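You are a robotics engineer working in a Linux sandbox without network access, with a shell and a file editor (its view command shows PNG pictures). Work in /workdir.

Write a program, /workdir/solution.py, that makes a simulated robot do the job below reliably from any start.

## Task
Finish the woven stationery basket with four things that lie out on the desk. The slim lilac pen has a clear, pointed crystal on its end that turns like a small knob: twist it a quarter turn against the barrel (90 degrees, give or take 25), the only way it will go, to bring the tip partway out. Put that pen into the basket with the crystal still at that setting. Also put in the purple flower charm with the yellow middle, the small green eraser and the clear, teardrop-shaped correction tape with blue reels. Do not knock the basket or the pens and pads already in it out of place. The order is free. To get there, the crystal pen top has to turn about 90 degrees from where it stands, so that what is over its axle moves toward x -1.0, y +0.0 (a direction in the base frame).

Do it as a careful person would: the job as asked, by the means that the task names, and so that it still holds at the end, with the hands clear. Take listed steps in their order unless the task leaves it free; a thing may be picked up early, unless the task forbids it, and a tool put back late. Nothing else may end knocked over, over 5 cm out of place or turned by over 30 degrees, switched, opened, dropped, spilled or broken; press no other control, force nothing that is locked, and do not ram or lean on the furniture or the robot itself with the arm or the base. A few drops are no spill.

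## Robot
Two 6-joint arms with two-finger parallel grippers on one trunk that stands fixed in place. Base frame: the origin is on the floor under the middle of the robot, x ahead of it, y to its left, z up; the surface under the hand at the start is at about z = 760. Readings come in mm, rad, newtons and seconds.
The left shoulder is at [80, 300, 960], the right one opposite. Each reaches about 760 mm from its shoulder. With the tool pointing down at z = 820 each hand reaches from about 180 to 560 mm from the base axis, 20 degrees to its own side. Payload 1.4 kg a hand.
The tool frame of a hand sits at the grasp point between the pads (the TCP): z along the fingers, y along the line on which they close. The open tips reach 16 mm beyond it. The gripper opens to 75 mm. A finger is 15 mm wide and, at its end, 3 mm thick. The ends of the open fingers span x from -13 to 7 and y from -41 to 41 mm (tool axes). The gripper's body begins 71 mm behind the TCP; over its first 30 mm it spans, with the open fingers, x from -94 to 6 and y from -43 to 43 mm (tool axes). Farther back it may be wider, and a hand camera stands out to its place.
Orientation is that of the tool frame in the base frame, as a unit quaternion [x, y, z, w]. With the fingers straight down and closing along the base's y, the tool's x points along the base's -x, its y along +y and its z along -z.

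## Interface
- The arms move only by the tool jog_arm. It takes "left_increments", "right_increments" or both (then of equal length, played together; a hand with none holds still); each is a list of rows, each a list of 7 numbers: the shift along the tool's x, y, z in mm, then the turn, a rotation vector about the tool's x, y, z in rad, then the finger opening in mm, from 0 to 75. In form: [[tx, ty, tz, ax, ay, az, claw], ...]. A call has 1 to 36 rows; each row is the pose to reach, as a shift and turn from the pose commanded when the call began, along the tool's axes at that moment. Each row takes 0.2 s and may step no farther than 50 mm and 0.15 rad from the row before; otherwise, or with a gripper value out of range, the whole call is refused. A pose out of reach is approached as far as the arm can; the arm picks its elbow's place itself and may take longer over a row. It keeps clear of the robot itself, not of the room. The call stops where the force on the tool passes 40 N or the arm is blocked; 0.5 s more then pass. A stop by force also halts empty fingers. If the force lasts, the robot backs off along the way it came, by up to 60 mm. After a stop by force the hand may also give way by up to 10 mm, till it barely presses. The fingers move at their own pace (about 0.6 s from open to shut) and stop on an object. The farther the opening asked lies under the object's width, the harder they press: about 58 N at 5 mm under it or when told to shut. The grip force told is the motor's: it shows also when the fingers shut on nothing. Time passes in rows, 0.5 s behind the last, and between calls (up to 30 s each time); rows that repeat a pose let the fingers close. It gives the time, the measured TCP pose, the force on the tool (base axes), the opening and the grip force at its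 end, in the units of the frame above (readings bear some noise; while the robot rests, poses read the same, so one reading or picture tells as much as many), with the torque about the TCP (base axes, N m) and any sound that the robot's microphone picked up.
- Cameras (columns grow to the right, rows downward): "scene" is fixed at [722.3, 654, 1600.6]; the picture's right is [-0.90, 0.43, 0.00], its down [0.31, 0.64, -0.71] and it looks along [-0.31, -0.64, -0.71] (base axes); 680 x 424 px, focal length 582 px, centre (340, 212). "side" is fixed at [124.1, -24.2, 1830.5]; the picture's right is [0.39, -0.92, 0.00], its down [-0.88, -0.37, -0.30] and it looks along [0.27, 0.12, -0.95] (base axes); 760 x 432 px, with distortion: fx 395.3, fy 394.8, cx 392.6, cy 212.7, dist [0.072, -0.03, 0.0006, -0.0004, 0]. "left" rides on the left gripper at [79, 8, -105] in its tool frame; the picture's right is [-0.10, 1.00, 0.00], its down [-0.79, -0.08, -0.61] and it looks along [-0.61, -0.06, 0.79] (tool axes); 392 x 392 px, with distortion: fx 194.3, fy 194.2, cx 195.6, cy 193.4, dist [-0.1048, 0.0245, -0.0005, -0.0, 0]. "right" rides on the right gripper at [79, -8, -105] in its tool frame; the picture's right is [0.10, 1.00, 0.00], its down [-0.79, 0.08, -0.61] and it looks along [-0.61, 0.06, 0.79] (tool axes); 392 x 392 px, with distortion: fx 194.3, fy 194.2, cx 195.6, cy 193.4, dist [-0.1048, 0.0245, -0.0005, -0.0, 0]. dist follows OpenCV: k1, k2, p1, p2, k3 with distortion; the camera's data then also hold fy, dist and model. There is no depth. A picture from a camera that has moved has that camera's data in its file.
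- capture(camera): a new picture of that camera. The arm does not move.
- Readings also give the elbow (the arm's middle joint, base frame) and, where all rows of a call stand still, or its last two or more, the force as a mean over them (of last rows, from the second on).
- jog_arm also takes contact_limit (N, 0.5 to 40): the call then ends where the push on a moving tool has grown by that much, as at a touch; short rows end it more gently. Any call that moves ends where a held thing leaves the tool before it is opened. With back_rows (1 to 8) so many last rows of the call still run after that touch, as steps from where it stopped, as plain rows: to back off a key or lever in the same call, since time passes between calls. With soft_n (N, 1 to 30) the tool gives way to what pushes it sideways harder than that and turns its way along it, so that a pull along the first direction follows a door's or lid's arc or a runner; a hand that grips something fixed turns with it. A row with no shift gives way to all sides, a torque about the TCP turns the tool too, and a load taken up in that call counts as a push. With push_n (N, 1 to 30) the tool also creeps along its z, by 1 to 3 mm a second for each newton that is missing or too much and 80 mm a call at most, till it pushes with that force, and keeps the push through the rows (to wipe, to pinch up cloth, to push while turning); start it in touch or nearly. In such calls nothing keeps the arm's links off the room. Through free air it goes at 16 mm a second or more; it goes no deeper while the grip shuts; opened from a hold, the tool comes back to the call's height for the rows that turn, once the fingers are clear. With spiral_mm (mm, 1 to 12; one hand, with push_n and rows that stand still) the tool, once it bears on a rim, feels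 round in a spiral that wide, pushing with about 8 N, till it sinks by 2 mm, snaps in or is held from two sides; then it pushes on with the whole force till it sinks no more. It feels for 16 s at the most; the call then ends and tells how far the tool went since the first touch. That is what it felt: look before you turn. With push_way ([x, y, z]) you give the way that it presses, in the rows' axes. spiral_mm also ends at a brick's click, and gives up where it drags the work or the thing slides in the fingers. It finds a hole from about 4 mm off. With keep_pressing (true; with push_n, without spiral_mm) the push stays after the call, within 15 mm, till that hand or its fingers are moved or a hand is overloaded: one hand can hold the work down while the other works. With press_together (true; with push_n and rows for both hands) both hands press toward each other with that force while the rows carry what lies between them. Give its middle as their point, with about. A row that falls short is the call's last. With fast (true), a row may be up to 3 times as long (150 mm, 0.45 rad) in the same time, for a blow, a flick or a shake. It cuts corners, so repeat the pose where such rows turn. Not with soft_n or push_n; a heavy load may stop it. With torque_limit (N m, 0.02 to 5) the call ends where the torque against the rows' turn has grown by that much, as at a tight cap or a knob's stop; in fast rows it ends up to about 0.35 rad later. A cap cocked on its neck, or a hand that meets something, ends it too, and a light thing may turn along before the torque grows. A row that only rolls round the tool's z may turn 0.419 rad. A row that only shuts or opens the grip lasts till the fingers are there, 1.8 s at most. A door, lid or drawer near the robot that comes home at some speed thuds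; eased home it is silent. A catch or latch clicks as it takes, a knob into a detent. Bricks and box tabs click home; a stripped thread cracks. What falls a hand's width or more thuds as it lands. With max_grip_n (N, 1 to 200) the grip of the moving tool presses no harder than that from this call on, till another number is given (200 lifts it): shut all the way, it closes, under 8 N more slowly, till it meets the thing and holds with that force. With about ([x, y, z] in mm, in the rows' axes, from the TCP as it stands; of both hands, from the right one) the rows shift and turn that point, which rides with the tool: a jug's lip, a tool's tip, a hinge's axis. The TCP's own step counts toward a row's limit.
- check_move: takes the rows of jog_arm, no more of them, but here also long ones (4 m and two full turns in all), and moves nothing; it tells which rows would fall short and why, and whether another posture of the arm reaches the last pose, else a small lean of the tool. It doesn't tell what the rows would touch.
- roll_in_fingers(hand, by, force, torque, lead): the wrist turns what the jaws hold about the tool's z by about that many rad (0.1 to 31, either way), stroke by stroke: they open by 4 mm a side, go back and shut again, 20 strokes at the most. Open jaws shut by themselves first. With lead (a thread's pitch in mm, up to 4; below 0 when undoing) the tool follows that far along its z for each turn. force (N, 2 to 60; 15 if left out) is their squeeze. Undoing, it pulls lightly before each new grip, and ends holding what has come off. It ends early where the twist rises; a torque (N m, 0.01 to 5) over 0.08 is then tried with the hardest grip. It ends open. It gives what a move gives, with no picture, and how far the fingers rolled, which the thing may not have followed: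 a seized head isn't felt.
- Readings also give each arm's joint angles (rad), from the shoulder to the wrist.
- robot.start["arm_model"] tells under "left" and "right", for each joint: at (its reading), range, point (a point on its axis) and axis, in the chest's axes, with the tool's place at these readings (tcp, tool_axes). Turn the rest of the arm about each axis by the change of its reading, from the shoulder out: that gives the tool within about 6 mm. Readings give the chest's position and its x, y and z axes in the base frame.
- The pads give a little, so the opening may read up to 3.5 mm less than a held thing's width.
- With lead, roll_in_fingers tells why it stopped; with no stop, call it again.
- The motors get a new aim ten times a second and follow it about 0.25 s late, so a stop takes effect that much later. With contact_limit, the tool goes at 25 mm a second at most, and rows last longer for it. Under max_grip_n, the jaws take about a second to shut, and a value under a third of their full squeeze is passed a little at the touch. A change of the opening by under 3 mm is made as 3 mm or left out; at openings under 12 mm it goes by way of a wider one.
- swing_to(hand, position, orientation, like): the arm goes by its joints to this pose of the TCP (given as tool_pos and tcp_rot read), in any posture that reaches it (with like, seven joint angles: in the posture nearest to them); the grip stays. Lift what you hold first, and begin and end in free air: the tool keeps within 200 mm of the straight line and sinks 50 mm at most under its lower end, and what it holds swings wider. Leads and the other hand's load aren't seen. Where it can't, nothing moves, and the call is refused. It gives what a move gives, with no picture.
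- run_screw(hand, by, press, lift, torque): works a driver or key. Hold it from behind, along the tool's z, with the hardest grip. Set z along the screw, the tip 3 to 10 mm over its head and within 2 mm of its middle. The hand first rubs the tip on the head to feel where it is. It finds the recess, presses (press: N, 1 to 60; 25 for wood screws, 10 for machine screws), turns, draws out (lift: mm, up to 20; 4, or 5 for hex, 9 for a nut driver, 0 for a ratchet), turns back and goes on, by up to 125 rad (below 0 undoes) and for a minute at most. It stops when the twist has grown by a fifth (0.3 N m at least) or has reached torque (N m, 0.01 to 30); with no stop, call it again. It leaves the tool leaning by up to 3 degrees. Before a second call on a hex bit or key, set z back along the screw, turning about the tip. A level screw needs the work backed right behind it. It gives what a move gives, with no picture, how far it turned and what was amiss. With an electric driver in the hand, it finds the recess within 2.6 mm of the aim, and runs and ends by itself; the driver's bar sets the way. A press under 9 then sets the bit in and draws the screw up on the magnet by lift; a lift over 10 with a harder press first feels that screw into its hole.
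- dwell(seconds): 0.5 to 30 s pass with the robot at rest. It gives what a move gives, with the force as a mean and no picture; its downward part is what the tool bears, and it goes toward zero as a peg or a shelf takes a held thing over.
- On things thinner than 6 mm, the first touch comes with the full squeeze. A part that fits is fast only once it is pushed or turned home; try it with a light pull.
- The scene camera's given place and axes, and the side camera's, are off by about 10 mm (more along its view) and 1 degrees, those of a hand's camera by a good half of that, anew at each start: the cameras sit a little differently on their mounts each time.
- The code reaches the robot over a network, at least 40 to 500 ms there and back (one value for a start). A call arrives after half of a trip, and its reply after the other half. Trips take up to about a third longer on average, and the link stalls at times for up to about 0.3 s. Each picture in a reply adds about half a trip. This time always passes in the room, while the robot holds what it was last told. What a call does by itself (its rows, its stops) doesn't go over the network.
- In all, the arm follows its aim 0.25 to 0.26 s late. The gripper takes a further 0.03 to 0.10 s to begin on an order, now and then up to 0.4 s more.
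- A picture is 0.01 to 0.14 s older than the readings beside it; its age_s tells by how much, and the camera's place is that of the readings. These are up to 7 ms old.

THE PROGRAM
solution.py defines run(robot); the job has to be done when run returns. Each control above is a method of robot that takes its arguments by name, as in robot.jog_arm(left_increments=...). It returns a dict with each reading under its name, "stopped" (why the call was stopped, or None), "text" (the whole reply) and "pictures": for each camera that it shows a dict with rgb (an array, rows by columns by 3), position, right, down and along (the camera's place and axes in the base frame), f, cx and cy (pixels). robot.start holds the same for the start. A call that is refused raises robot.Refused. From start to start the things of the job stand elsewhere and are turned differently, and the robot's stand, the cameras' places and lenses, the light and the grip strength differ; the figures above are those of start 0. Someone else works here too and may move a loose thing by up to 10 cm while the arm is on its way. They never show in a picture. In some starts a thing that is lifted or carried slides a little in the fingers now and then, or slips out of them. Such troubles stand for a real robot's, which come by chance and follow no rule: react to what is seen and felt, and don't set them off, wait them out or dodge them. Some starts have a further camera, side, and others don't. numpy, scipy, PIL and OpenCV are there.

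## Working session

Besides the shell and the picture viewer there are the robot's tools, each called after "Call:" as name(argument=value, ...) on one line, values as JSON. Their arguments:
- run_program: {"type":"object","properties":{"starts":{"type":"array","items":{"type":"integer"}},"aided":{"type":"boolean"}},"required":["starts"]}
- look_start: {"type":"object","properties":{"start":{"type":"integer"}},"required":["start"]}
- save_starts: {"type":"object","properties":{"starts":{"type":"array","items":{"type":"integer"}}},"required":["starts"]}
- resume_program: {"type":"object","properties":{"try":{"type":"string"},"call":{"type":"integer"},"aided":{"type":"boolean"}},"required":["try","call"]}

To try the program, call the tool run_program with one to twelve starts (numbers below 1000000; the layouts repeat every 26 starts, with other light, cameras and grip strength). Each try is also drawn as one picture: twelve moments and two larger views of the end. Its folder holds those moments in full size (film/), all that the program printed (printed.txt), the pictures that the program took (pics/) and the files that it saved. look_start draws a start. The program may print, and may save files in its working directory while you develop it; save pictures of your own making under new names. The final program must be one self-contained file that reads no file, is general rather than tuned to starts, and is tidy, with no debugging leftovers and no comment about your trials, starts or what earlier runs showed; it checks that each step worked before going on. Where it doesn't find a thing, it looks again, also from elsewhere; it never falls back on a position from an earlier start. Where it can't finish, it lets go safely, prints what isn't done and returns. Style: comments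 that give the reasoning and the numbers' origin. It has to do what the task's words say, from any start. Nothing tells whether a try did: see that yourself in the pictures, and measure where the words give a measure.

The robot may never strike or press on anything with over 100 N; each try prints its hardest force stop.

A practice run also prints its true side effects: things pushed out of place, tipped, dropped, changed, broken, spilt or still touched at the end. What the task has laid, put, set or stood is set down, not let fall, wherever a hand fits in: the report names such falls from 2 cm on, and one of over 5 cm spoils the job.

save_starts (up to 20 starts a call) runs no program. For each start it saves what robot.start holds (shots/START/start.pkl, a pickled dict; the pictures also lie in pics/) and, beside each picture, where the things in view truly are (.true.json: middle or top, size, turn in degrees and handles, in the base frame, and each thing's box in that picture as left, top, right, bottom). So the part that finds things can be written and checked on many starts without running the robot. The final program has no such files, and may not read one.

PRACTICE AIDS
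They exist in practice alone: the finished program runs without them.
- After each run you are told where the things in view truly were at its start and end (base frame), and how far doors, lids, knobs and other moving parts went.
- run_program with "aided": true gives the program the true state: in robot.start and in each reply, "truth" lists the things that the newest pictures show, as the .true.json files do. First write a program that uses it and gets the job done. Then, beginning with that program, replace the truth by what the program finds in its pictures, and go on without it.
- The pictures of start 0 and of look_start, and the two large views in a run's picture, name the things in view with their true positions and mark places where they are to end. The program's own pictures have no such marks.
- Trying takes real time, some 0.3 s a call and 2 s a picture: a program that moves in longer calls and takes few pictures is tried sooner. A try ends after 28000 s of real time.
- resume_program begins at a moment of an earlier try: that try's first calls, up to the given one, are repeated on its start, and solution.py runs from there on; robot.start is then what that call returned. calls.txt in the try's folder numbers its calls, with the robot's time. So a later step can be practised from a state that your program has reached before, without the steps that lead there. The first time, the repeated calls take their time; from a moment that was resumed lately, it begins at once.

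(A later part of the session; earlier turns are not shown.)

Call:
run_program(starts=[74,56,42,29], aided=true)

```text
start 74: the program ran to its end; ended at 890 s after 419 calls; force stops 0; side effects: none; picture: runs/022_start74/film.png
truly, at the start (base frame, mm): lilac crystal pen middle [380.0, -73.0, 764.0], turned 0.0 degrees; crystal pen top middle [381.0, -161.0, 766.0], turned to 0.0 degrees (shut 0.0, open 180.0); woven basket middle [733.0, -5.0, 809.0], turned -90.0 degrees; flower charm middle [372.0, 41.0, 766.0], turned 18.0 degrees; marbled eraser middle [371.0, 227.0, 765.0], turned 7.0 degrees; correction tape middle [452.0, -236.0, 766.0], turned -48.0 degrees; correction tape supply reel middle [440.0, -247.0, 765.0], turned to -0.0 degrees (shut 0.0, open 360.0); correction tape takeup reel middle [454.0, -235.0, 765.0], turned to -0.0 degrees (shut 0.0, open 360.0); floral pocket mirror middle [591.0, 155.0, 765.0], turned -130.0 degrees; order pad middle [635.0, 340.0, 764.0], turned -86.0 degrees; cream note card middle [590.0, 490.0, 761.0], turned -90.0 degrees; long marker cap middle [621.0, -68.0, 775.0], turned 83.0 degrees; grey floral bag clip lever middle [620.0, 68.0, 781.0], turned to -0.0 degrees (shut 0.0, open 20.0); grey floral bag clip middle [622.0, 70.0, 775.0], turned -55.0 degrees; empty tape core middle [750.0, -300.0, 767.0], turned -90.0 degrees; lemon print bag clip lever middle [627.0, 32.0, 781.0], turned to -0.0 degrees (shut 0.0, open 20.0)
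truly, at the end (base frame, mm): lilac crystal pen middle [653.0, -34.0, 777.0], turned -120.0 degrees; crystal pen top middle [727.0, -79.0, 784.0], turned to 85.8 degrees (shut 0.0, open 180.0); woven basket middle [733.0, -5.0, 809.0], turned -90.0 degrees; flower charm middle [724.0, -46.0, 778.0], turned 36.0 degrees; marbled eraser middle [698.0, -15.0, 785.0], turned 163.0 degrees; correction tape middle [742.0, 26.0, 781.0], turned 128.0 degrees; cream note card middle [590.0, 490.0, 761.0], turned -90.0 degrees; order pad middle [635.0, 340.0, 764.0], turned -86.0 degrees; paper flower middle [640.0, 585.0, 760.0], turned -80.0 degrees; floral pocket mirror middle [591.0, 155.0, 765.0], turned -130.0 degrees; ink pad lid middle [584.0, 680.0, 775.0], turned to -0.0 degrees (shut 0.0, open 178.0); green note card middle [690.0, 490.0, 761.0], turned -90.0 degrees; ink pad middle [584.0, 680.0, 767.0], turned -90.0 degrees; blue card offcut middle [660.0, -620.0, 760.0], turned -28.0 degrees
truly, parts that move: crystal pen top turns from 0 (shut) to 180 (open) degrees: 0 at the start, 0 to 85.8 on the way, 85.8 at the end; correction tape supply reel turns from 0 (shut) to 360 (open) degrees: -0 at the start, -0 to -0 on the way, 0 at the end; correction tape takeup reel turns from 0 (shut) to 360 (open) degrees: -0 at the start, -0 to -0 on the way, 0 at the end; grey floral bag clip lever turns from 0 (shut) to 20 (open) degrees: -0 at the start, -0 to -0 on the way, -0 at the end; lemon print bag clip lever turns from 0 (shut) to 20 (open) degrees: -0 at the start, -0 to -0 on the way, -0 at the end; ink pad lid turns from 0 (shut) to 178 (open) degrees: -0 at the start, -0 to -0 on the way, -0 at the end; floral pen button slides from 0 (shut) to 5 (open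) mm: -0 at the start, -0 to -0 on the way, -0 at the end; tie-dye memo pad cover turns from 0 (shut) to 190 (open) degrees: -0 at the start, -0 to -0 on the way, -0 at the end
2  3.3 15.9] 
presented right 1.0 grip 36.99488192749729 #199 true [398. -77. 837.] in tool [-6.7  8.9 12.9] 
   residuals [25.05400017475899, 25.195635743270305, 11.135872806376298, 14.369814050051856]
Trouble: the crystal cannot be made out.
search pen right 0.12 [ 353.6 -116.8  760. ]
look pen 0.0 0.02 off [ 17.4  -4.  103. ]
look pen 0.0 0.03 off [-0.4 -4.8 37.5]
look pen 0.0 0.02 off [ 0.4  1.2 37.3]
touched [335.1 -92.7 781.5] [-15.7  -7.   21.3]
gripped 6.2 [337.6 -91.4 781.5]
lifted 6.2 [332.9 -94.4 837.1] #255 true [329. -95. 819.] in tool [ 1.5 -3.8 18.1] 
presented right -1.0 grip 53.99864259076816 #259 true [391. -89. 823.] in tool [22.8  0.5 10.9] 
   residuals [21.804685668954527, 58.664195860827114, 27.8068414186841, 30.9037476164866]
Trouble: the crystal cannot be made out.
search pen right 0.12 [ 356.8 -113.6  760. ]
look pen 0.0 0.04 off [-34.5   5.1 103.4]
look pen 0.0 0.03 off [ -5.6   1.4 102.8]
look pen 0.0 0.02 off [ 3.   5.4 38.2]
look pen 0.0 0.03 off [ 1.1 -0.8 36.8]
touched [325.  -73.4 779.2] [18.6  4.3 19.2]
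gripped 6.2 [329.2 -69.7 778.6]
lifted 6.2 [325.  -74.9 831.3] #325 true [332. -93. 816.] in tool [19.1  3.4 15.3] 
presented right 1.0 grip 35.97959248535706 #331 true [399. -76. 838.] in tool [-5.   9.3 13. ] 
   residuals [0.9166378976581138, 1.0356564677298439, 0.41469044957428913, 0.7203863142690305]
pen at [ 16.4  12.3 -29.6] [ 9.   3.7 -1.6] vs true [14.5 -0.2  9.1]
   residuals [4.531283081896098, 2.3602523574362877, 5.632930114939619]
pen at [ 6.5  2.4 11.3] [ 0.9  0.4 -0.3] vs true [11.   5.6 -3.2]
before (array([396.2, -24.6, 930.5]), array([-0. ,  0.5,  0.9]), 5.3)
closed 12.1 (array([397.4, -24.7, 930.5]), array([-0. ,  0.5,  0.9]), 5.1)
twisted 22 11.1 (array([397.3, -25.9, 933.7]), array([-0. ,  0.5,  0.9]), 16.6)
twisted 45 11.1 (array([398.4, -26. , 933.7]), array([-0. ,  0.5,  0.9]), 39.3)
twisted 69 11.1 (array([398.4, -26. , 933.7]), array([-0. ,  0.5,  0.9]), 62.5)
twisted 92 11.1 (array([398.5, -24.7, 931.6]), array([-0. ,  0.5,  0.9]), 85.8)
drop pen right (-60, -60) 50 [  26.9   66.    30.6   54.7    4.4 -109.9]
low [646.1 -34.7 845.3] [-1.  -1.1  0.3] #376 true [649. -44. 815.] in tool [ 5.2 19.4 24.7] 
touched [648.3 -33.2 826.3] [ 3.4  1.5 -6.2] #378 true [651. -43. 797.] in tool [ 5.4 19.6 23.4] 
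PLACED pen right planned 50 moved [  2.   9. -22.] rel [-80. -29. -32.]
MOVED [('teal highlighter', 21, 6), ('floral click pen', 11, -177), ('teal highlighter cap', 24, 6), ('floral pen button', 13, 0)]

start 56: the program ran to its end; ended at 489 s after 287 calls; force stops 0; side effects: none; picture: runs/022_start56/film.png
truly, at the start (base frame, mm): lilac crystal pen middle [380.0, -73.0, 764.0], turned 0.0 degrees; crystal pen top middle [381.0, -161.0, 766.0], turned to 0.0 degrees (shut 0.0, open 180.0); woven basket middle [733.0, -5.0, 809.0], turned -90.0 degrees; flower charm middle [393.0, 236.0, 766.0], turned -97.0 degrees; marbled eraser middle [359.0, 310.0, 765.0], turned 172.0 degrees; correction tape middle [317.0, -379.0, 766.0], turned 12.0 degrees; correction tape takeup reel middle [317.0, -377.0, 765.0], turned to -0.0 degrees (shut 0.0, open 360.0); correction tape supply reel middle [321.0, -396.0, 765.0], turned to -0.0 degrees (shut 0.0, open 360.0); order pad middle [635.0, 340.0, 764.0], turned -86.0 degrees; floral pocket mirror middle [591.0, 155.0, 765.0], turned -130.0 degrees; cream note card middle [590.0, 490.0, 761.0], turned -90.0 degrees; grey floral bag clip lever middle [620.0, 68.0, 781.0], turned to -0.0 degrees (shut 0.0, open 20.0); long marker cap middle [621.0, -68.0, 775.0], turned 83.0 degrees; grey floral bag clip middle [622.0, 70.0, 775.0], turned -55.0 degrees; pink flower magnet middle [688.0, 98.0, 783.0], turned -90.0 degrees; lemon print bag clip lever middle [627.0, 32.0, 781.0], turned to -0.0 degrees (shut 0.0, open 20.0)
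truly, at the end (base frame, mm): lilac crystal pen middle [674.0, 0.0, 784.0], turned -135.0 degrees; crystal pen top middle [740.0, -53.0, 805.0], turned to 90.0 degrees (shut 0.0, open 180.0); woven basket middle [733.0, -5.0, 809.0], turned -90.0 degrees; flower charm middle [720.0, -45.0, 783.0], turned -46.0 degrees; marbled eraser middle [719.0, -7.0, 785.0], turned 143.0 degrees; correction tape middle [763.0, -41.0, 775.0], turned 28.0 degrees; cream note card middle [590.0, 490.0, 761.0], turned -90.0 degrees; order pad middle [635.0, 340.0, 764.0], turned -86.0 degrees; floral pocket mirror middle [591.0, 155.0, 765.0], turned -130.0 degrees; paper flower middle [640.0, 585.0, 760.0], turned -80.0 degrees; green note card middle [690.0, 490.0, 761.0], turned -90.0 degrees; blue card offcut middle [660.0, -620.0, 760.0], turned -28.0 degrees
truly, parts that move: crystal pen top turns from 0 (shut) to 180 (open) degrees: 0 at the start, 0 to 90 on the way, 90 at the end; correction tape takeup reel turns from 0 (shut) to 360 (open) degrees: -0 at the start, -0.1 to -0 on the way, -0.1 at the end; correction tape supply reel turns from 0 (shut) to 360 (open) degrees: -0 at the start, -1.5 to -0 on the way, -1.5 at the end; grey floral bag clip lever turns from 0 (shut) to 20 (open) degrees: -0 at the start, -0 to -0 on the way, -0 at the end; lemon print bag clip lever turns from 0 (shut) to 20 (open) degrees: -0 at the start, -0 to -0 on the way, -0 at the end; ink pad lid turns from 0 (shut) to 178 (open) degrees: -0 at the start, -0 to -0 on the way, -0 at the end; tie-dye memo pad cover turns from 0 (shut) to 190 (open) degrees: -0 at the start, -0 to -0 on the way, -0 at the end; floral pen button slides from 0 (shut) to 5 (open) mm: -0 at the start, -0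 to -0 on the way, -0 at the end
tape right planned 27 moved [ 10.   6. -18.] rel [ 38. -51. -34.]
search eraser left 0.04 [367.1 323.5 760. ]
look eraser 0.0 0.03 off [10.6  4.3 98.7]
look eraser 0.0 0.06 off [ 3.   3.3 39. ]
look eraser 0.0 0.05 off [ 0.   0.5 37.4]
touched [360.4 310.3 776.5] [ 0.3  0.2 16.5]
gripped 25.0 [366.  310.3 775.8]
lifted 25.0 [360.2 308.5 833.5] #156 true [358. 308. 822.] in tool [ 0.6  2.1 11.5] 
drop eraser left (-50, 0) 35 [-22.6  75.6  24.4  31.   -1.7 -80.5]
low [690.1 -16.3 838.6] [ 0.5 -1.4  5.3] #163 true [699. -11. 816.] in tool [-6.6 14.8 18.8] 
touched [698.  -20.9 817.3] [10.8 -7.1 -2.4] #165 true [708. -16. 796.] in tool [-6.8 14.1 18.2] 
PLACED eraser left planned 35 moved [ 10.  10. -11.] rel [-14.  -2. -24.]
search pen right 0.07 [ 381.  -107.5  760. ]
look pen 0.0 0.05 off [ -4.1  -0.7 103.7]
look pen 0.0 0.07 off [-1.1  0.6 37.3]
touched [382.1 -85.1 777.4] [18.1  1.2 17.4]
gripped 6.2 [380.5 -85.5 777.5]
lifted 6.2 [375.6 -89.3 828.4] #194 true [375. -77. 814.] in tool [-12.5   0.9  14.2] 
presented right 1.0 grip 43.994361857862316 #198 true [394. -83. 840.] in tool [-5.4 -4.   9.4] 
   residuals [1.5737761130823353, 0.603877539702114, 0.7479669889982475, 1.4635947279430719]
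pen at [ -9.7 -22.8  11. ] [-6.8 -3.2  0.1] vs true [-13.5  -0.9  -7.6]
   residuals [1.7167001467494107, 2.179884383077302, 0.5775084222146597]
pen at [-4.3  0.3 -0.8] [ 0.1  1.  -0.4] vs true [-11.7  -4.   -8.3]
before (array([373.2, -45.1, 936.3]), array([-0.2,  0.4,  0.9]), 0.0)
closed 10.8 (array([374.4, -45.1, 936.3]), array([-0.2,  0.4,  0.9]), -0.0)
twisted 23 10.8 (array([373.3, -45.4, 940.4]), array([-0.2,  0.3,  0.9]), 21.5)
twisted 46 10.8 (array([373.4, -45.4, 941.5]), array([-0.2,  0.3,  0.9]), 44.8)
twisted 69 10.8 (array([373.4, -44.3, 941.4]), array([-0.2,  0.4,  0.9]), 68.2)
twisted 93 10.8 (array([374.5, -44.1, 939.3]), array([-0.2,  0.4,  0.9]), 90.0)
drop pen right (-60, -60) 49 [  25.2   66.1   30.6   54.6    4.5 -110.1]
low [656.3 -50.8 848.4] [1.5 0.5 4.3] #244 true [654. -41. 841.] in tool [-9.4 -1.4  8.2] 
touched [664.6 -46.6 811.9] [ 12.    5.7 -19.8] #246 true [663. -37. 806.] in tool [-8.7 -2.1  7.1] 
PLACED pen right planned 49 moved [ 11.  36. -21.] rel [-59.   5. -25.]
MOVED [('white pencil', 7, -1), ('black twin marker', 3, -1), ('flower sticky note pad', 2, 1), ('floral click pen', 5, 1), ('teal highlighter', 3, 4), ('teal highlighter cap', 1, 4), ('clear pencil cap', 7, -1), ('floral pen button', 5, 0), ('short marker cap', 4, -1)]

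start 42: the program ran to its end; ended at 1318 s after 656 calls; force stops 0; side effects: none; picture: runs/022_start42/film.png
truly, at the start (base frame, mm): lilac crystal pen middle [380.0, -73.0, 764.0], turned 0.0 degrees; crystal pen top middle [381.0, -161.0, 766.0], turned to 0.0 degrees (shut 0.0, open 180.0); woven basket middle [733.0, -5.0, 809.0], turned -90.0 degrees; flower charm middle [426.0, 71.0, 766.0], turned 110.0 degrees; marbled eraser middle [329.0, 275.0, 765.0], turned -114.0 degrees; correction tape middle [431.0, -158.0, 766.0], turned 31.0 degrees; correction tape supply reel middle [439.0, -172.0, 765.0], turned to 0.0 degrees (shut 0.0, open 360.0); correction tape takeup reel middle [430.0, -156.0, 765.0], turned to 0.0 degrees (shut 0.0, open 360.0); floral pocket mirror middle [591.0, 155.0, 765.0], turned -130.0 degrees; order pad middle [635.0, 340.0, 764.0], turned -86.0 degrees; cream note card middle [590.0, 490.0, 761.0], turned -90.0 degrees; grey floral bag clip lever middle [620.0, 68.0, 781.0], turned to -0.0 degrees (shut 0.0, open 20.0); long marker cap middle [621.0, -68.0, 775.0], turned 83.0 degrees; grey floral bag clip middle [622.0, 70.0, 775.0], turned -55.0 degrees; lemon print bag clip lever middle [627.0, 32.0, 781.0], turned to -0.0 degrees (shut 0.0, open 20.0); pink flower magnet middle [688.0, 98.0, 783.0], turned -90.0 degrees
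truly, at the end (base frame, mm): lilac crystal pen middle [646.0, -41.0, 777.0], turned -122.0 degrees; crystal pen top middle [718.0, -90.0, 788.0], turned to 93.2 degrees (shut 0.0, open 180.0); woven basket middle [733.0, -5.0, 809.0], turned -90.0 degrees; flower charm middle [712.0, -53.0, 781.0], turned 161.0 degrees; marbled eraser middle [702.0, -26.0, 788.0], turned -28.0 degrees; correction tape middle [733.0, 14.0, 775.0], turned -110.0 degrees; cream note card middle [590.0, 490.0, 761.0], turned -90.0 degrees; order pad middle [635.0, 340.0, 764.0], turned -86.0 degrees; floral pocket mirror middle [591.0, 155.0, 765.0], turned -130.0 degrees; paper flower middle [640.0, 585.0, 760.0], turned -80.0 degrees; green note card middle [690.0, 490.0, 761.0], turned -90.0 degrees; ink pad lid middle [584.0, 680.0, 775.0], turned to -0.0 degrees (shut 0.0, open 178.0); ink pad middle [584.0, 680.0, 767.0], turned -90.0 degrees; blue card offcut middle [660.0, -620.0, 760.0], turned -28.0 degrees
truly, parts that move: crystal pen top turns from 0 (shut) to 180 (open) degrees: 0 at the start, 0 to 93.2 on the way, 93.2 at the end; correction tape supply reel turns from 0 (shut) to 360 (open) degrees: 0 at the start, 0 to 0 on the way, -0 at the end; correction tape takeup reel turns from 0 (shut) to 360 (open) degrees: 0 at the start, 0 to 0 on the way, -0 at the end; grey floral bag clip lever turns from 0 (shut) to 20 (open) degrees: -0 at the start, -0 to -0 on the way, -0 at the end; lemon print bag clip lever turns from 0 (shut) to 20 (open) degrees: -0 at the start, -0 to -0 on the way, -0 at the end; ink pad lid turns from 0 (shut) to 178 (open) degrees: -0 at the start, -0 to -0 on the way, -0 at the end; floral pen button slides from 0 (shut) to 5 (open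) mm: -0 at the start, -0 to -0 on the way, -0 at the end; top left drawer cabinet drawer slides from 0 (shut) to 315 (open) mm: 0 at the start, 0 to 0 on the way, 0 at the end
 tool [ 9.2 -4.8 15. ] 
presented right 1.0 grip 35.003098038176915 #413 true [394. -79. 844.] in tool [-2.5  6.5  8.5] 
   residuals [15.804259587667643, 57.4696964423987, 26.51863969771704, 27.765830955603203]
Trouble: the crystal cannot be made out.
search pen right 0.03 [ 392.2 -106.9  760. ]
look pen 0.0 0.01 off [-12.5  10.  103.1]
look pen 0.0 0.02 off [ 0.2  3.7 38.4]
look pen 0.0 0.02 off [-1.  -1.  36.3]
touched [382.  -77.1 778.1] [18.1  1.7 18.1]
gripped 6.1 [388.3 -76.4 777.4]
lifted 6.1 [384.  -80.2 826.8] #470 true [388. -89. 812.] in tool [ 7.8 -5.  15. ] 
presented right 1.0 grip 36.00076630766458 #474 true [393. -79. 842.] in tool [-2.8  6.1  8.8] 
   residuals [16.12875395396401, 57.612537958072636, 26.258250656169295, 27.59989572484045]
Trouble: the crystal cannot be made out.
left out pen right 0.02 [ 394.1 -108.2  760. ]
left out pen right 0.05 [391.5 -95.5 760. ]
left out pen right 0.1 [384.1 -90.1 760. ]
search pen right 0.04 [ 394.2 -107.4  760. ]
look pen 0.0 0.02 off [-12.   11.4 102.5]
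look pen 0.0 0.02 off [ 0.2  2.6 37.5]
touched [383.9 -77.3 778.2] [18.7  2.  18.1]
gripped 6.1 [387.2 -75.7 777.8]
lifted 6.1 [383.  -80.  827.4] #557 true [387. -91. 812.] in tool [10.1 -5.5 15.6] 
presented right 1.0 grip 34.001587864478395 #560 true [394. -78. 845.] in tool [-0.8  6.8  8.7] 
   residuals [0.3752232111344969, 0.9632751969509189, 0.29466193918122413, 1.1753030722551687]
pen at [ 10.2  -2.1 -10. ] [ 0.7  1.3 -0.5] vs true [ 1.5  1.1 -0. ]
   residuals [0.41247955352382504, 0.6580368699671298, 0.5123837149709378]
pen at [-0.3 -2.1 -0.1] [-0.   0.2 -0.1] vs true [-0.8  0.3  0. ]
before (array([382. , -30.1, 936.7]), array([-0.1,  0.5,  0.9]), 2.4)
closed 10.9 (array([382. , -30.1, 936.7]), array([-0.1,  0.5,  0.9]), 2.3)
twisted 23 10.9 (array([380.8, -30.2, 936.7]), array([-0.1,  0.5,  0.9]), 24.4)
twisted 46 10.9 (array([380.8, -30.3, 937.8]), array([-0.1,  0.5,  0.9]), 46.4)
twisted 70 10.6 (array([380.8, -30.3, 937.7]), array([-0.1,  0.5,  0.9]), 69.5)
twisted 93 10.6 (array([381.8, -31.2, 935.7]), array([-0.1,  0.5,  0.9]), 93.2)
drop pen right (-60, -60) 50 [  26.9   64.3   34.    53.1    4.4 -109.9]
low [646.2 -35.6 848.9] [2.6 0.9 4.1] #613 true [652. -41. 826.] in tool [ 5.2 11.8 20.5] 
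touched [646.7 -34.5 822.4] [  5.2   3.1 -10.1] #615 true [653. -40. 801.] in tool [ 5.8 10.9 19.4] 
PLACED pen right planned 50 moved [ -7.  -1. -24.] rel [-87. -36. -32.]
MOVED [('floral click pen', 3, 1), ('teal highlighter cap', 3, 2)]

start 29: the program ran to its end; ended at 530 s after 271 calls; force stops 0; side effects: none; picture: runs/022_start29/film.png
truly, at the start (base frame, mm): lilac crystal pen middle [380.0, -123.0, 764.0], turned 0.0 degrees; crystal pen top middle [381.0, -211.0, 766.0], turned to 0.0 degrees (shut 0.0, open 180.0); woven basket middle [733.0, -55.0, 809.0], turned -90.0 degrees; flower charm middle [315.0, 45.0, 766.0], turned 166.0 degrees; marbled eraser middle [519.0, 318.0, 765.0], turned -25.0 degrees; correction tape middle [458.0, -453.0, 766.0], turned -155.0 degrees; correction tape supply reel middle [450.0, -438.0, 765.0], turned to -0.0 degrees (shut 0.0, open 360.0); correction tape takeup reel middle [458.0, -455.0, 765.0], turned to -0.0 degrees (shut 0.0, open 360.0); cream note card middle [590.0, 440.0, 761.0], turned -90.0 degrees; order pad middle [635.0, 290.0, 764.0], turned -86.0 degrees; floral pocket mirror middle [591.0, 105.0, 765.0], turned -130.0 degrees; long marker cap middle [621.0, -118.0, 775.0], turned 83.0 degrees; white pencil middle [675.0, -113.0, 774.0], turned 83.0 degrees; green note card middle [690.0, 440.0, 761.0], turned -90.0 degrees; black twin marker middle [686.0, -126.0, 775.0], turned 83.0 degrees; paper flower middle [640.0, 535.0, 760.0], turned -80.0 degrees
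truly, at the end (base frame, mm): lilac crystal pen middle [699.0, -66.0, 786.0], turned -147.0 degrees; crystal pen top middle [747.0, -139.0, 784.0], turned to 89.4 degrees (shut 0.0, open 180.0); woven basket middle [733.0, -55.0, 809.0], turned -90.0 degrees; flower charm middle [729.0, -27.0, 776.0], turned 86.0 degrees; marbled eraser middle [669.0, -87.0, 782.0], turned -35.0 degrees; correction tape middle [703.0, -34.0, 784.0], turned -120.0 degrees; cream note card middle [590.0, 440.0, 761.0], turned -90.0 degrees; order pad middle [635.0, 290.0, 764.0], turned -86.0 degrees; ink pad lid middle [584.0, 630.0, 775.0], turned to -0.0 degrees (shut 0.0, open 178.0); paper flower middle [640.0, 535.0, 760.0], turned -80.0 degrees; ink pad middle [584.0, 630.0, 767.0], turned -90.0 degrees; green note card middle [690.0, 440.0, 761.0], turned -90.0 degrees; floral pocket mirror middle [591.0, 105.0, 765.0], turned -130.0 degrees; long marker cap middle [621.0, -118.0, 775.0], turned 83.0 degrees
truly, parts that move: crystal pen top turns from 0 (shut) to 180 (open) degrees: 0 at the start, 0 to 89.4 on the way, 89.4 at the end; correction tape supply reel turns from 0 (shut) to 360 (open) degrees: -0 at the start, -0 to -0 on the way, 0 at the end; correction tape takeup reel turns from 0 (shut) to 360 (open) degrees: -0 at the start, -0 to -0 on the way, 0 at the end; ink pad lid turns from 0 (shut) to 178 (open) degrees: -0 at the start, -0 to -0 on the way, -0 at the end; grey floral bag clip lever turns from 0 (shut) to 20 (open) degrees: -0 at the start, -0 to -0 on the way, -0 at the end; lemon print bag clip lever turns from 0 (shut) to 20 (open) degrees: -0 at the start, -0 to -0 on the way, -0 at the end; rainbow pocket notebook cover turns from 0 (shut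) to 175 (open) degrees: -0 at the start, -0 to -0 on the way, -0 at the end; floral pen button slides from 0 (shut) to 5 (open) mm: -0 at the start, -0 to -0 on the way, -0 at the end
touched [685.4 -44.2 805.8] [8.6 3.2 1.5] #110 true [686. -37. 799.] in tool [ 5.4 -2.6  7.9] 
PLACED tape right planned 15 moved [ -3.   8. -19.] rel [-49.  26. -29.]
search eraser left 0.2 [520.4 317.3 760. ]
search eraser left 0.12 [503.8 319.2 760. ]
look eraser 0.0 0.05 off [  5.8 -16.  103.2]
look eraser 0.0 0.06 off [-1.7 -0.3 36.9]
touched [523.5 317.3 777.2] [ 1.2  3.8 17.2]
gripped 24.8 [517.7 317.2 776.5]
lifted 24.8 [511.2 316.3 824.7] #141 true [509. 319. 812.] in tool [-2.4  2.1 12.8] 
drop eraser left (-60, 0) 33 [-27.3  75.3  22.6  37.1  -1.  -81. ]
low [654.3 -59.3 834.6] [ 0.3 -0.5  3.4] #147 true [653. -69. 829.] in tool [9.3 0.4 6.4] 
touched [660.9 -65.2 799.2] [  9.3  -7.6 -18.6] #149 true [659. -77. 796.] in tool [11.1 -1.7  5.3] 
PLACED eraser left planned 33 moved [  9.  -6. -14.] rel [-64. -29. -27.]
search pen right 1.48 [ 397.8 -192.1  760. ]
search pen right 0.08 [ 387.9 -142.7  760. ]
look pen 0.0 0.02 off [  7.4  11.7 100.7]
look pen 0.0 0.04 off [ 2.9 -0.7 38.9]
touched [ 379.3 -134.9  775.6] [17.8  2.6 15.5]
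gripped 6.2 [ 371.7 -136.3  775.4]
lifted 6.2 [ 366.6 -138.2  829.1] #178 true [ 369. -126.  817.] in tool [-12.6  -2.   11.8] 
presented right 1.0 grip 41.00551843032605 #182 true [366. -78. 837.] in tool [-6.9 -4.4 15.8] 
   residuals [1.6032663209100477, 1.3072975921819132, 1.6468782055645874, 1.316623127051744]
pen at [-15.8   2.3 -11.7] [-3.5 -2.8  0.7] vs true [ 7.2  3.4 -2. ]
   residuals [2.875018763089493, 0.6038958428881303, 3.346434032720578]
pen at [ 3.6  0.4 -3.1] [ 0.1  0.6 -0.2] vs true [8.2 6.8 1.8]
before (array([340.6, -35.2, 929.8]), array([-0.2,  0.4,  0.9]), 0.0)
closed 10.9 (array([340.7, -35.2, 929.8]), array([-0.2,  0.4,  0.9]), -0.0)
twisted 22 10.6 (array([340.6, -35.4, 931.9]), array([-0.2,  0.4,  0.9]), 19.6)
twisted 46 10.6 (array([340.7, -35.3, 932.8]), array([-0.2,  0.4,  0.9]), 43.0)
twisted 69 10.6 (array([341.8, -35.3, 932.9]), array([-0.2,  0.4,  0.9]), 65.9)
twisted 93 10.6 (array([341.8, -35.2, 931.8]), array([-0.2,  0.4,  0.9]), 89.3)
drop pen right (0, -45) 36 [ 23.9  72.4  25.7  44.9  -2.4 -98.8]
low [698.2 -71.2 834.6] [2.7 2.1 4.4] #228 true [701. -59. 829.] in tool [-9.9 -4.   8.6] 
touched [706.1 -67.5 804. ] [ 13.1   6.9 -13.2] #230 true [709. -54. 800.] in tool [-10.8  -5.3   7.8] 
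PLACED pen right planned 36 moved [-10. -12. -14.] rel [-34. -11. -23.]
MOVED [('teal highlighter', 5, 1), ('floral click pen', 3, 0), ('teal highlighter cap', 5, 1), ('floral pen button', 4, 0)]
```

```bash
cd /workdir; ls; ls dev runs; wc -l dev/p*.py; cat dev/build.sh; cat dev/common.py
```

```text
__pycache__
dev
dev_bak1
dev_bak2
dev_bak3
pics
runs
shots
solution.py
start0
view
dev:
base.py
build.sh
collect.py
common.py
core0.py
ev.py
fingers.pkl
joff.pkl
kin.py
lg.py
p1_base.py
p2_see.py
p3_arm.py
p4_job.py
place_opt.py
place_opt2.py
see.py
shift.pkl
shim.py
sub.py
t1.py
t10.py
t11.py
t12.py
t13.py
t14.py
t15.py
t16.py
t17.py
t18.py
t19.py
t2.py
t20.py
t21.py
t22.py
t23.py
t24.py
t25.py
t26.py
t27.py
t28.py
t29.py
t3.py
t30.py
t31.py
t32.py
t33.py
t4.py
t40.py
t41.py
t42.py
t43.py
t44.py
t5.py
t6.py
t7.py
t8.py
t9.py

runs:
003_start0
004_start0
005_start13
006_start13
007_start13
008_start1
009_start2
009_start3
009_start4
009_start5
009_start6
009_start7
009_start8
009_start9
010_start2
011_start2
012_start2
012_start3
012_start4
013_start0
013_start10
013_start13
013_start3
014_start0
014_start1
014_start17
014_start25
015_start0
015_start1
015_start17
015_start25
016_start10
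016_start12
016_start16
016_start18
016_start21
016_start24
017_start21
018_start11
018_start13
018_start14
018_start21
019_start13
020_start13
020_start14
020_start15
020_start19
020_start20
020_start22
020_start23
021_start22
021_start30
021_start38
021_start48
022_start29
022_start42
022_start56
022_start74
  120 dev/p1_base.py
  214 dev/p2_see.py
  180 dev/p3_arm.py
  401 dev/p4_job.py
   58 dev/place_opt.py
   27 dev/place_opt2.py
 1000 total
#!/bin/bash
cd /workdir
if [ "$1" = final ]; then cat dev/p[1-4]_*.py | grep -v '#DEV' > solution.py; else cat dev/p[1-4]_*.py dev/shim.py > solution.py; fi
python -m py_compile solution.py
import pickle, json, glob, os, numpy as np, cv2
def load(n):
    s=pickle.load(open(f'/workdir/shots/{n}/start.pkl','rb'))
    T={}
    for f in glob.glob(f'/workdir/shots/{n}/pics/*.true.json'):
        cam=os.path.basename(f).split('_')[1].split('.')[0]
        for t in json.load(open(f))['things']:
            d=T.setdefault(t['name'],dict(t,boxes={}))
            if 'box' in t: d['boxes'][cam]=t['box']
    return s,T
def save(name,rgb):
    cv2.imwrite('/workdir/view/'+name,cv2.cvtColor(rgb,cv2.COLOR_RGB2BGR))
def project(p,X):
    X=np.asarray(X,float)-p['position']
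    z=X@p['along'];x=X@p['right']/z;y=X@p['down']/z
    if 'dist' in p:
        k1,k2,p1,p2,k3=p['dist'];r2=x*x+y*y;g=1+k1*r2+k2*r2*r2+k3*r2**3
        x,y=x*g+2*p1*x*y+p2*(r2+2*x*x),y*g+p1*(r2+2*y*y)+2*p2*x*y
    return np.stack([p['f']*x+p['cx'],p.get('fy',p['f'])*y+p['cy']],-1)
def topdown(p,x0,x1,y0,y1,z,res=1.0):
    xs=np.arange(x1,x0,-res);ys=np.arange(y1,y0,-res)
    X,Y=np.meshgrid(xs,ys,indexing='ij')
    uv=project(p,np.stack([X,Y,np.full_like(X,z)],-1)).astype(np.float32)
    return cv2.remap(p['rgb'],uv[...,0]-0.5,uv[...,1]-0.5,cv2.INTER_CUBIC)
def sheet(ims,name,cols=4,scale=1.25,labels=None):
    out=[]
    for i,im in enumerate(ims):
        im=cv2.resize(im,None,fx=scale,fy=scale,interpolation=cv2.INTER_CUBIC) if scale!=1 else im.copy()
        cv2.putText(im,str(labels[i] if labels else i),(4,16),0,0.5,(255,255,0),1); out.append(im)
    H=max(i.shape[0] for i in out);W=max(i.shape[1] for i in out)
    out=[np.pad(i,((0,H-i.shape[0]),(0,W-i.shape[1]),(0,0))) for i in out]
    while len(out)%cols: out.append(out[0]*0)
    save(name,np.vstack([np.hstack(out[i:i+cols]) for i in range(0,len(out),cols)]))
def rays(p,uv):
    K=np.array([[p['f'],0,p['cx']],[0,p.get('fy',p['f']),p['cy']],[0,0,1]])
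    n=cv2.undistortPointsIter(np.asarray(uv,float).reshape(-1,1,2),K,np.asarray(p.get('dist',np.zeros(5)),float),None,None,(3,30,1e-9)).reshape(-1,2)
    return n[:,:1]*p['right']+n[:,1:]*p['down']+p['along']
def caps(run):
    """captures of a run: (call index, tag, camera, picture dict, reply)"""
    d=glob.glob(f'/workdir/runs/{run}_start*')[0] if not os.path.isdir(str(run)) else run
    L=pickle.load(open(d+'/log.pkl','rb'));out=[]
    for i,(name,kw,r,tag) in enumerate(L):
        for c,p in r['pictures'].items():
            f=f'{d}/pics/{i:03d}_{c}.png'
            if os.path.exists(f): out.append((i,tag,c,dict(p,rgb=cv2.imread(f)[...,::-1].copy()),r))
    return out
def caps(run):
    d=glob.glob(f'/workdir/runs/{int(run):03d}_start*')[0]
    L=pickle.load(open(d+'/log.pkl','rb'));out=[]
    files=sorted(glob.glob(d+'/pics/*.png'),key=lambda f:int(os.path.basename(f).split('_')[0]))
    later=[f for f in files if not os.path.basename(f).startswith('000')]
    for i,(name,kw,r,tag) in enumerate(L):
        for c,p in r['pictures'].items():
            f=f'{d}/pics/000_{c}.png' if i==0 else later.pop(0)
            assert f.endswith(c+'.png')
            out.append((i,tag,c,dict(p,rgb=cv2.imread(f)[...,::-1].copy()),r))
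    return out
def caps(d):
    """d like '009_start2'"""
    d='/workdir/runs/'+d if '_' in str(d) else glob.glob(f'/workdir/runs/{int(d):03d}_start*')[0]
    L=pickle.load(open(d+'/log.pkl','rb'));out=[]
    files=sorted(glob.glob(d+'/pics/*.png'),key=lambda f:int(os.path.basename(f).split('_')[0]))
    later=[f for f in files if not os.path.basename(f).startswith('000')]
    for i,(name,kw,r,tag) in enumerate(L):
        for c,p in r['pictures'].items():
            f=f'{d}/pics/000_{c}.png' if i==0 else later.pop(0)
            assert f.endswith(c+'.png')
            out.append((i,tag,c,dict(p,rgb=cv2.imread(f)[...,::-1].copy()),r))
    return out
DATA=['008_start1']+[f'009_start{i}' for i in range(2,10)]
def calview(d,c):
    from see import View
    from scipy.spatial.transform import Rotation
    x=pickle.load(open('/workdir/dev/shift.pkl','rb'))[d,c[2]]
    v=View(c[3]);v.position=v.position+Rotation.from_quat(c[4][c[2]+'_tcp_rot']).as_matrix()@x
    return v
```

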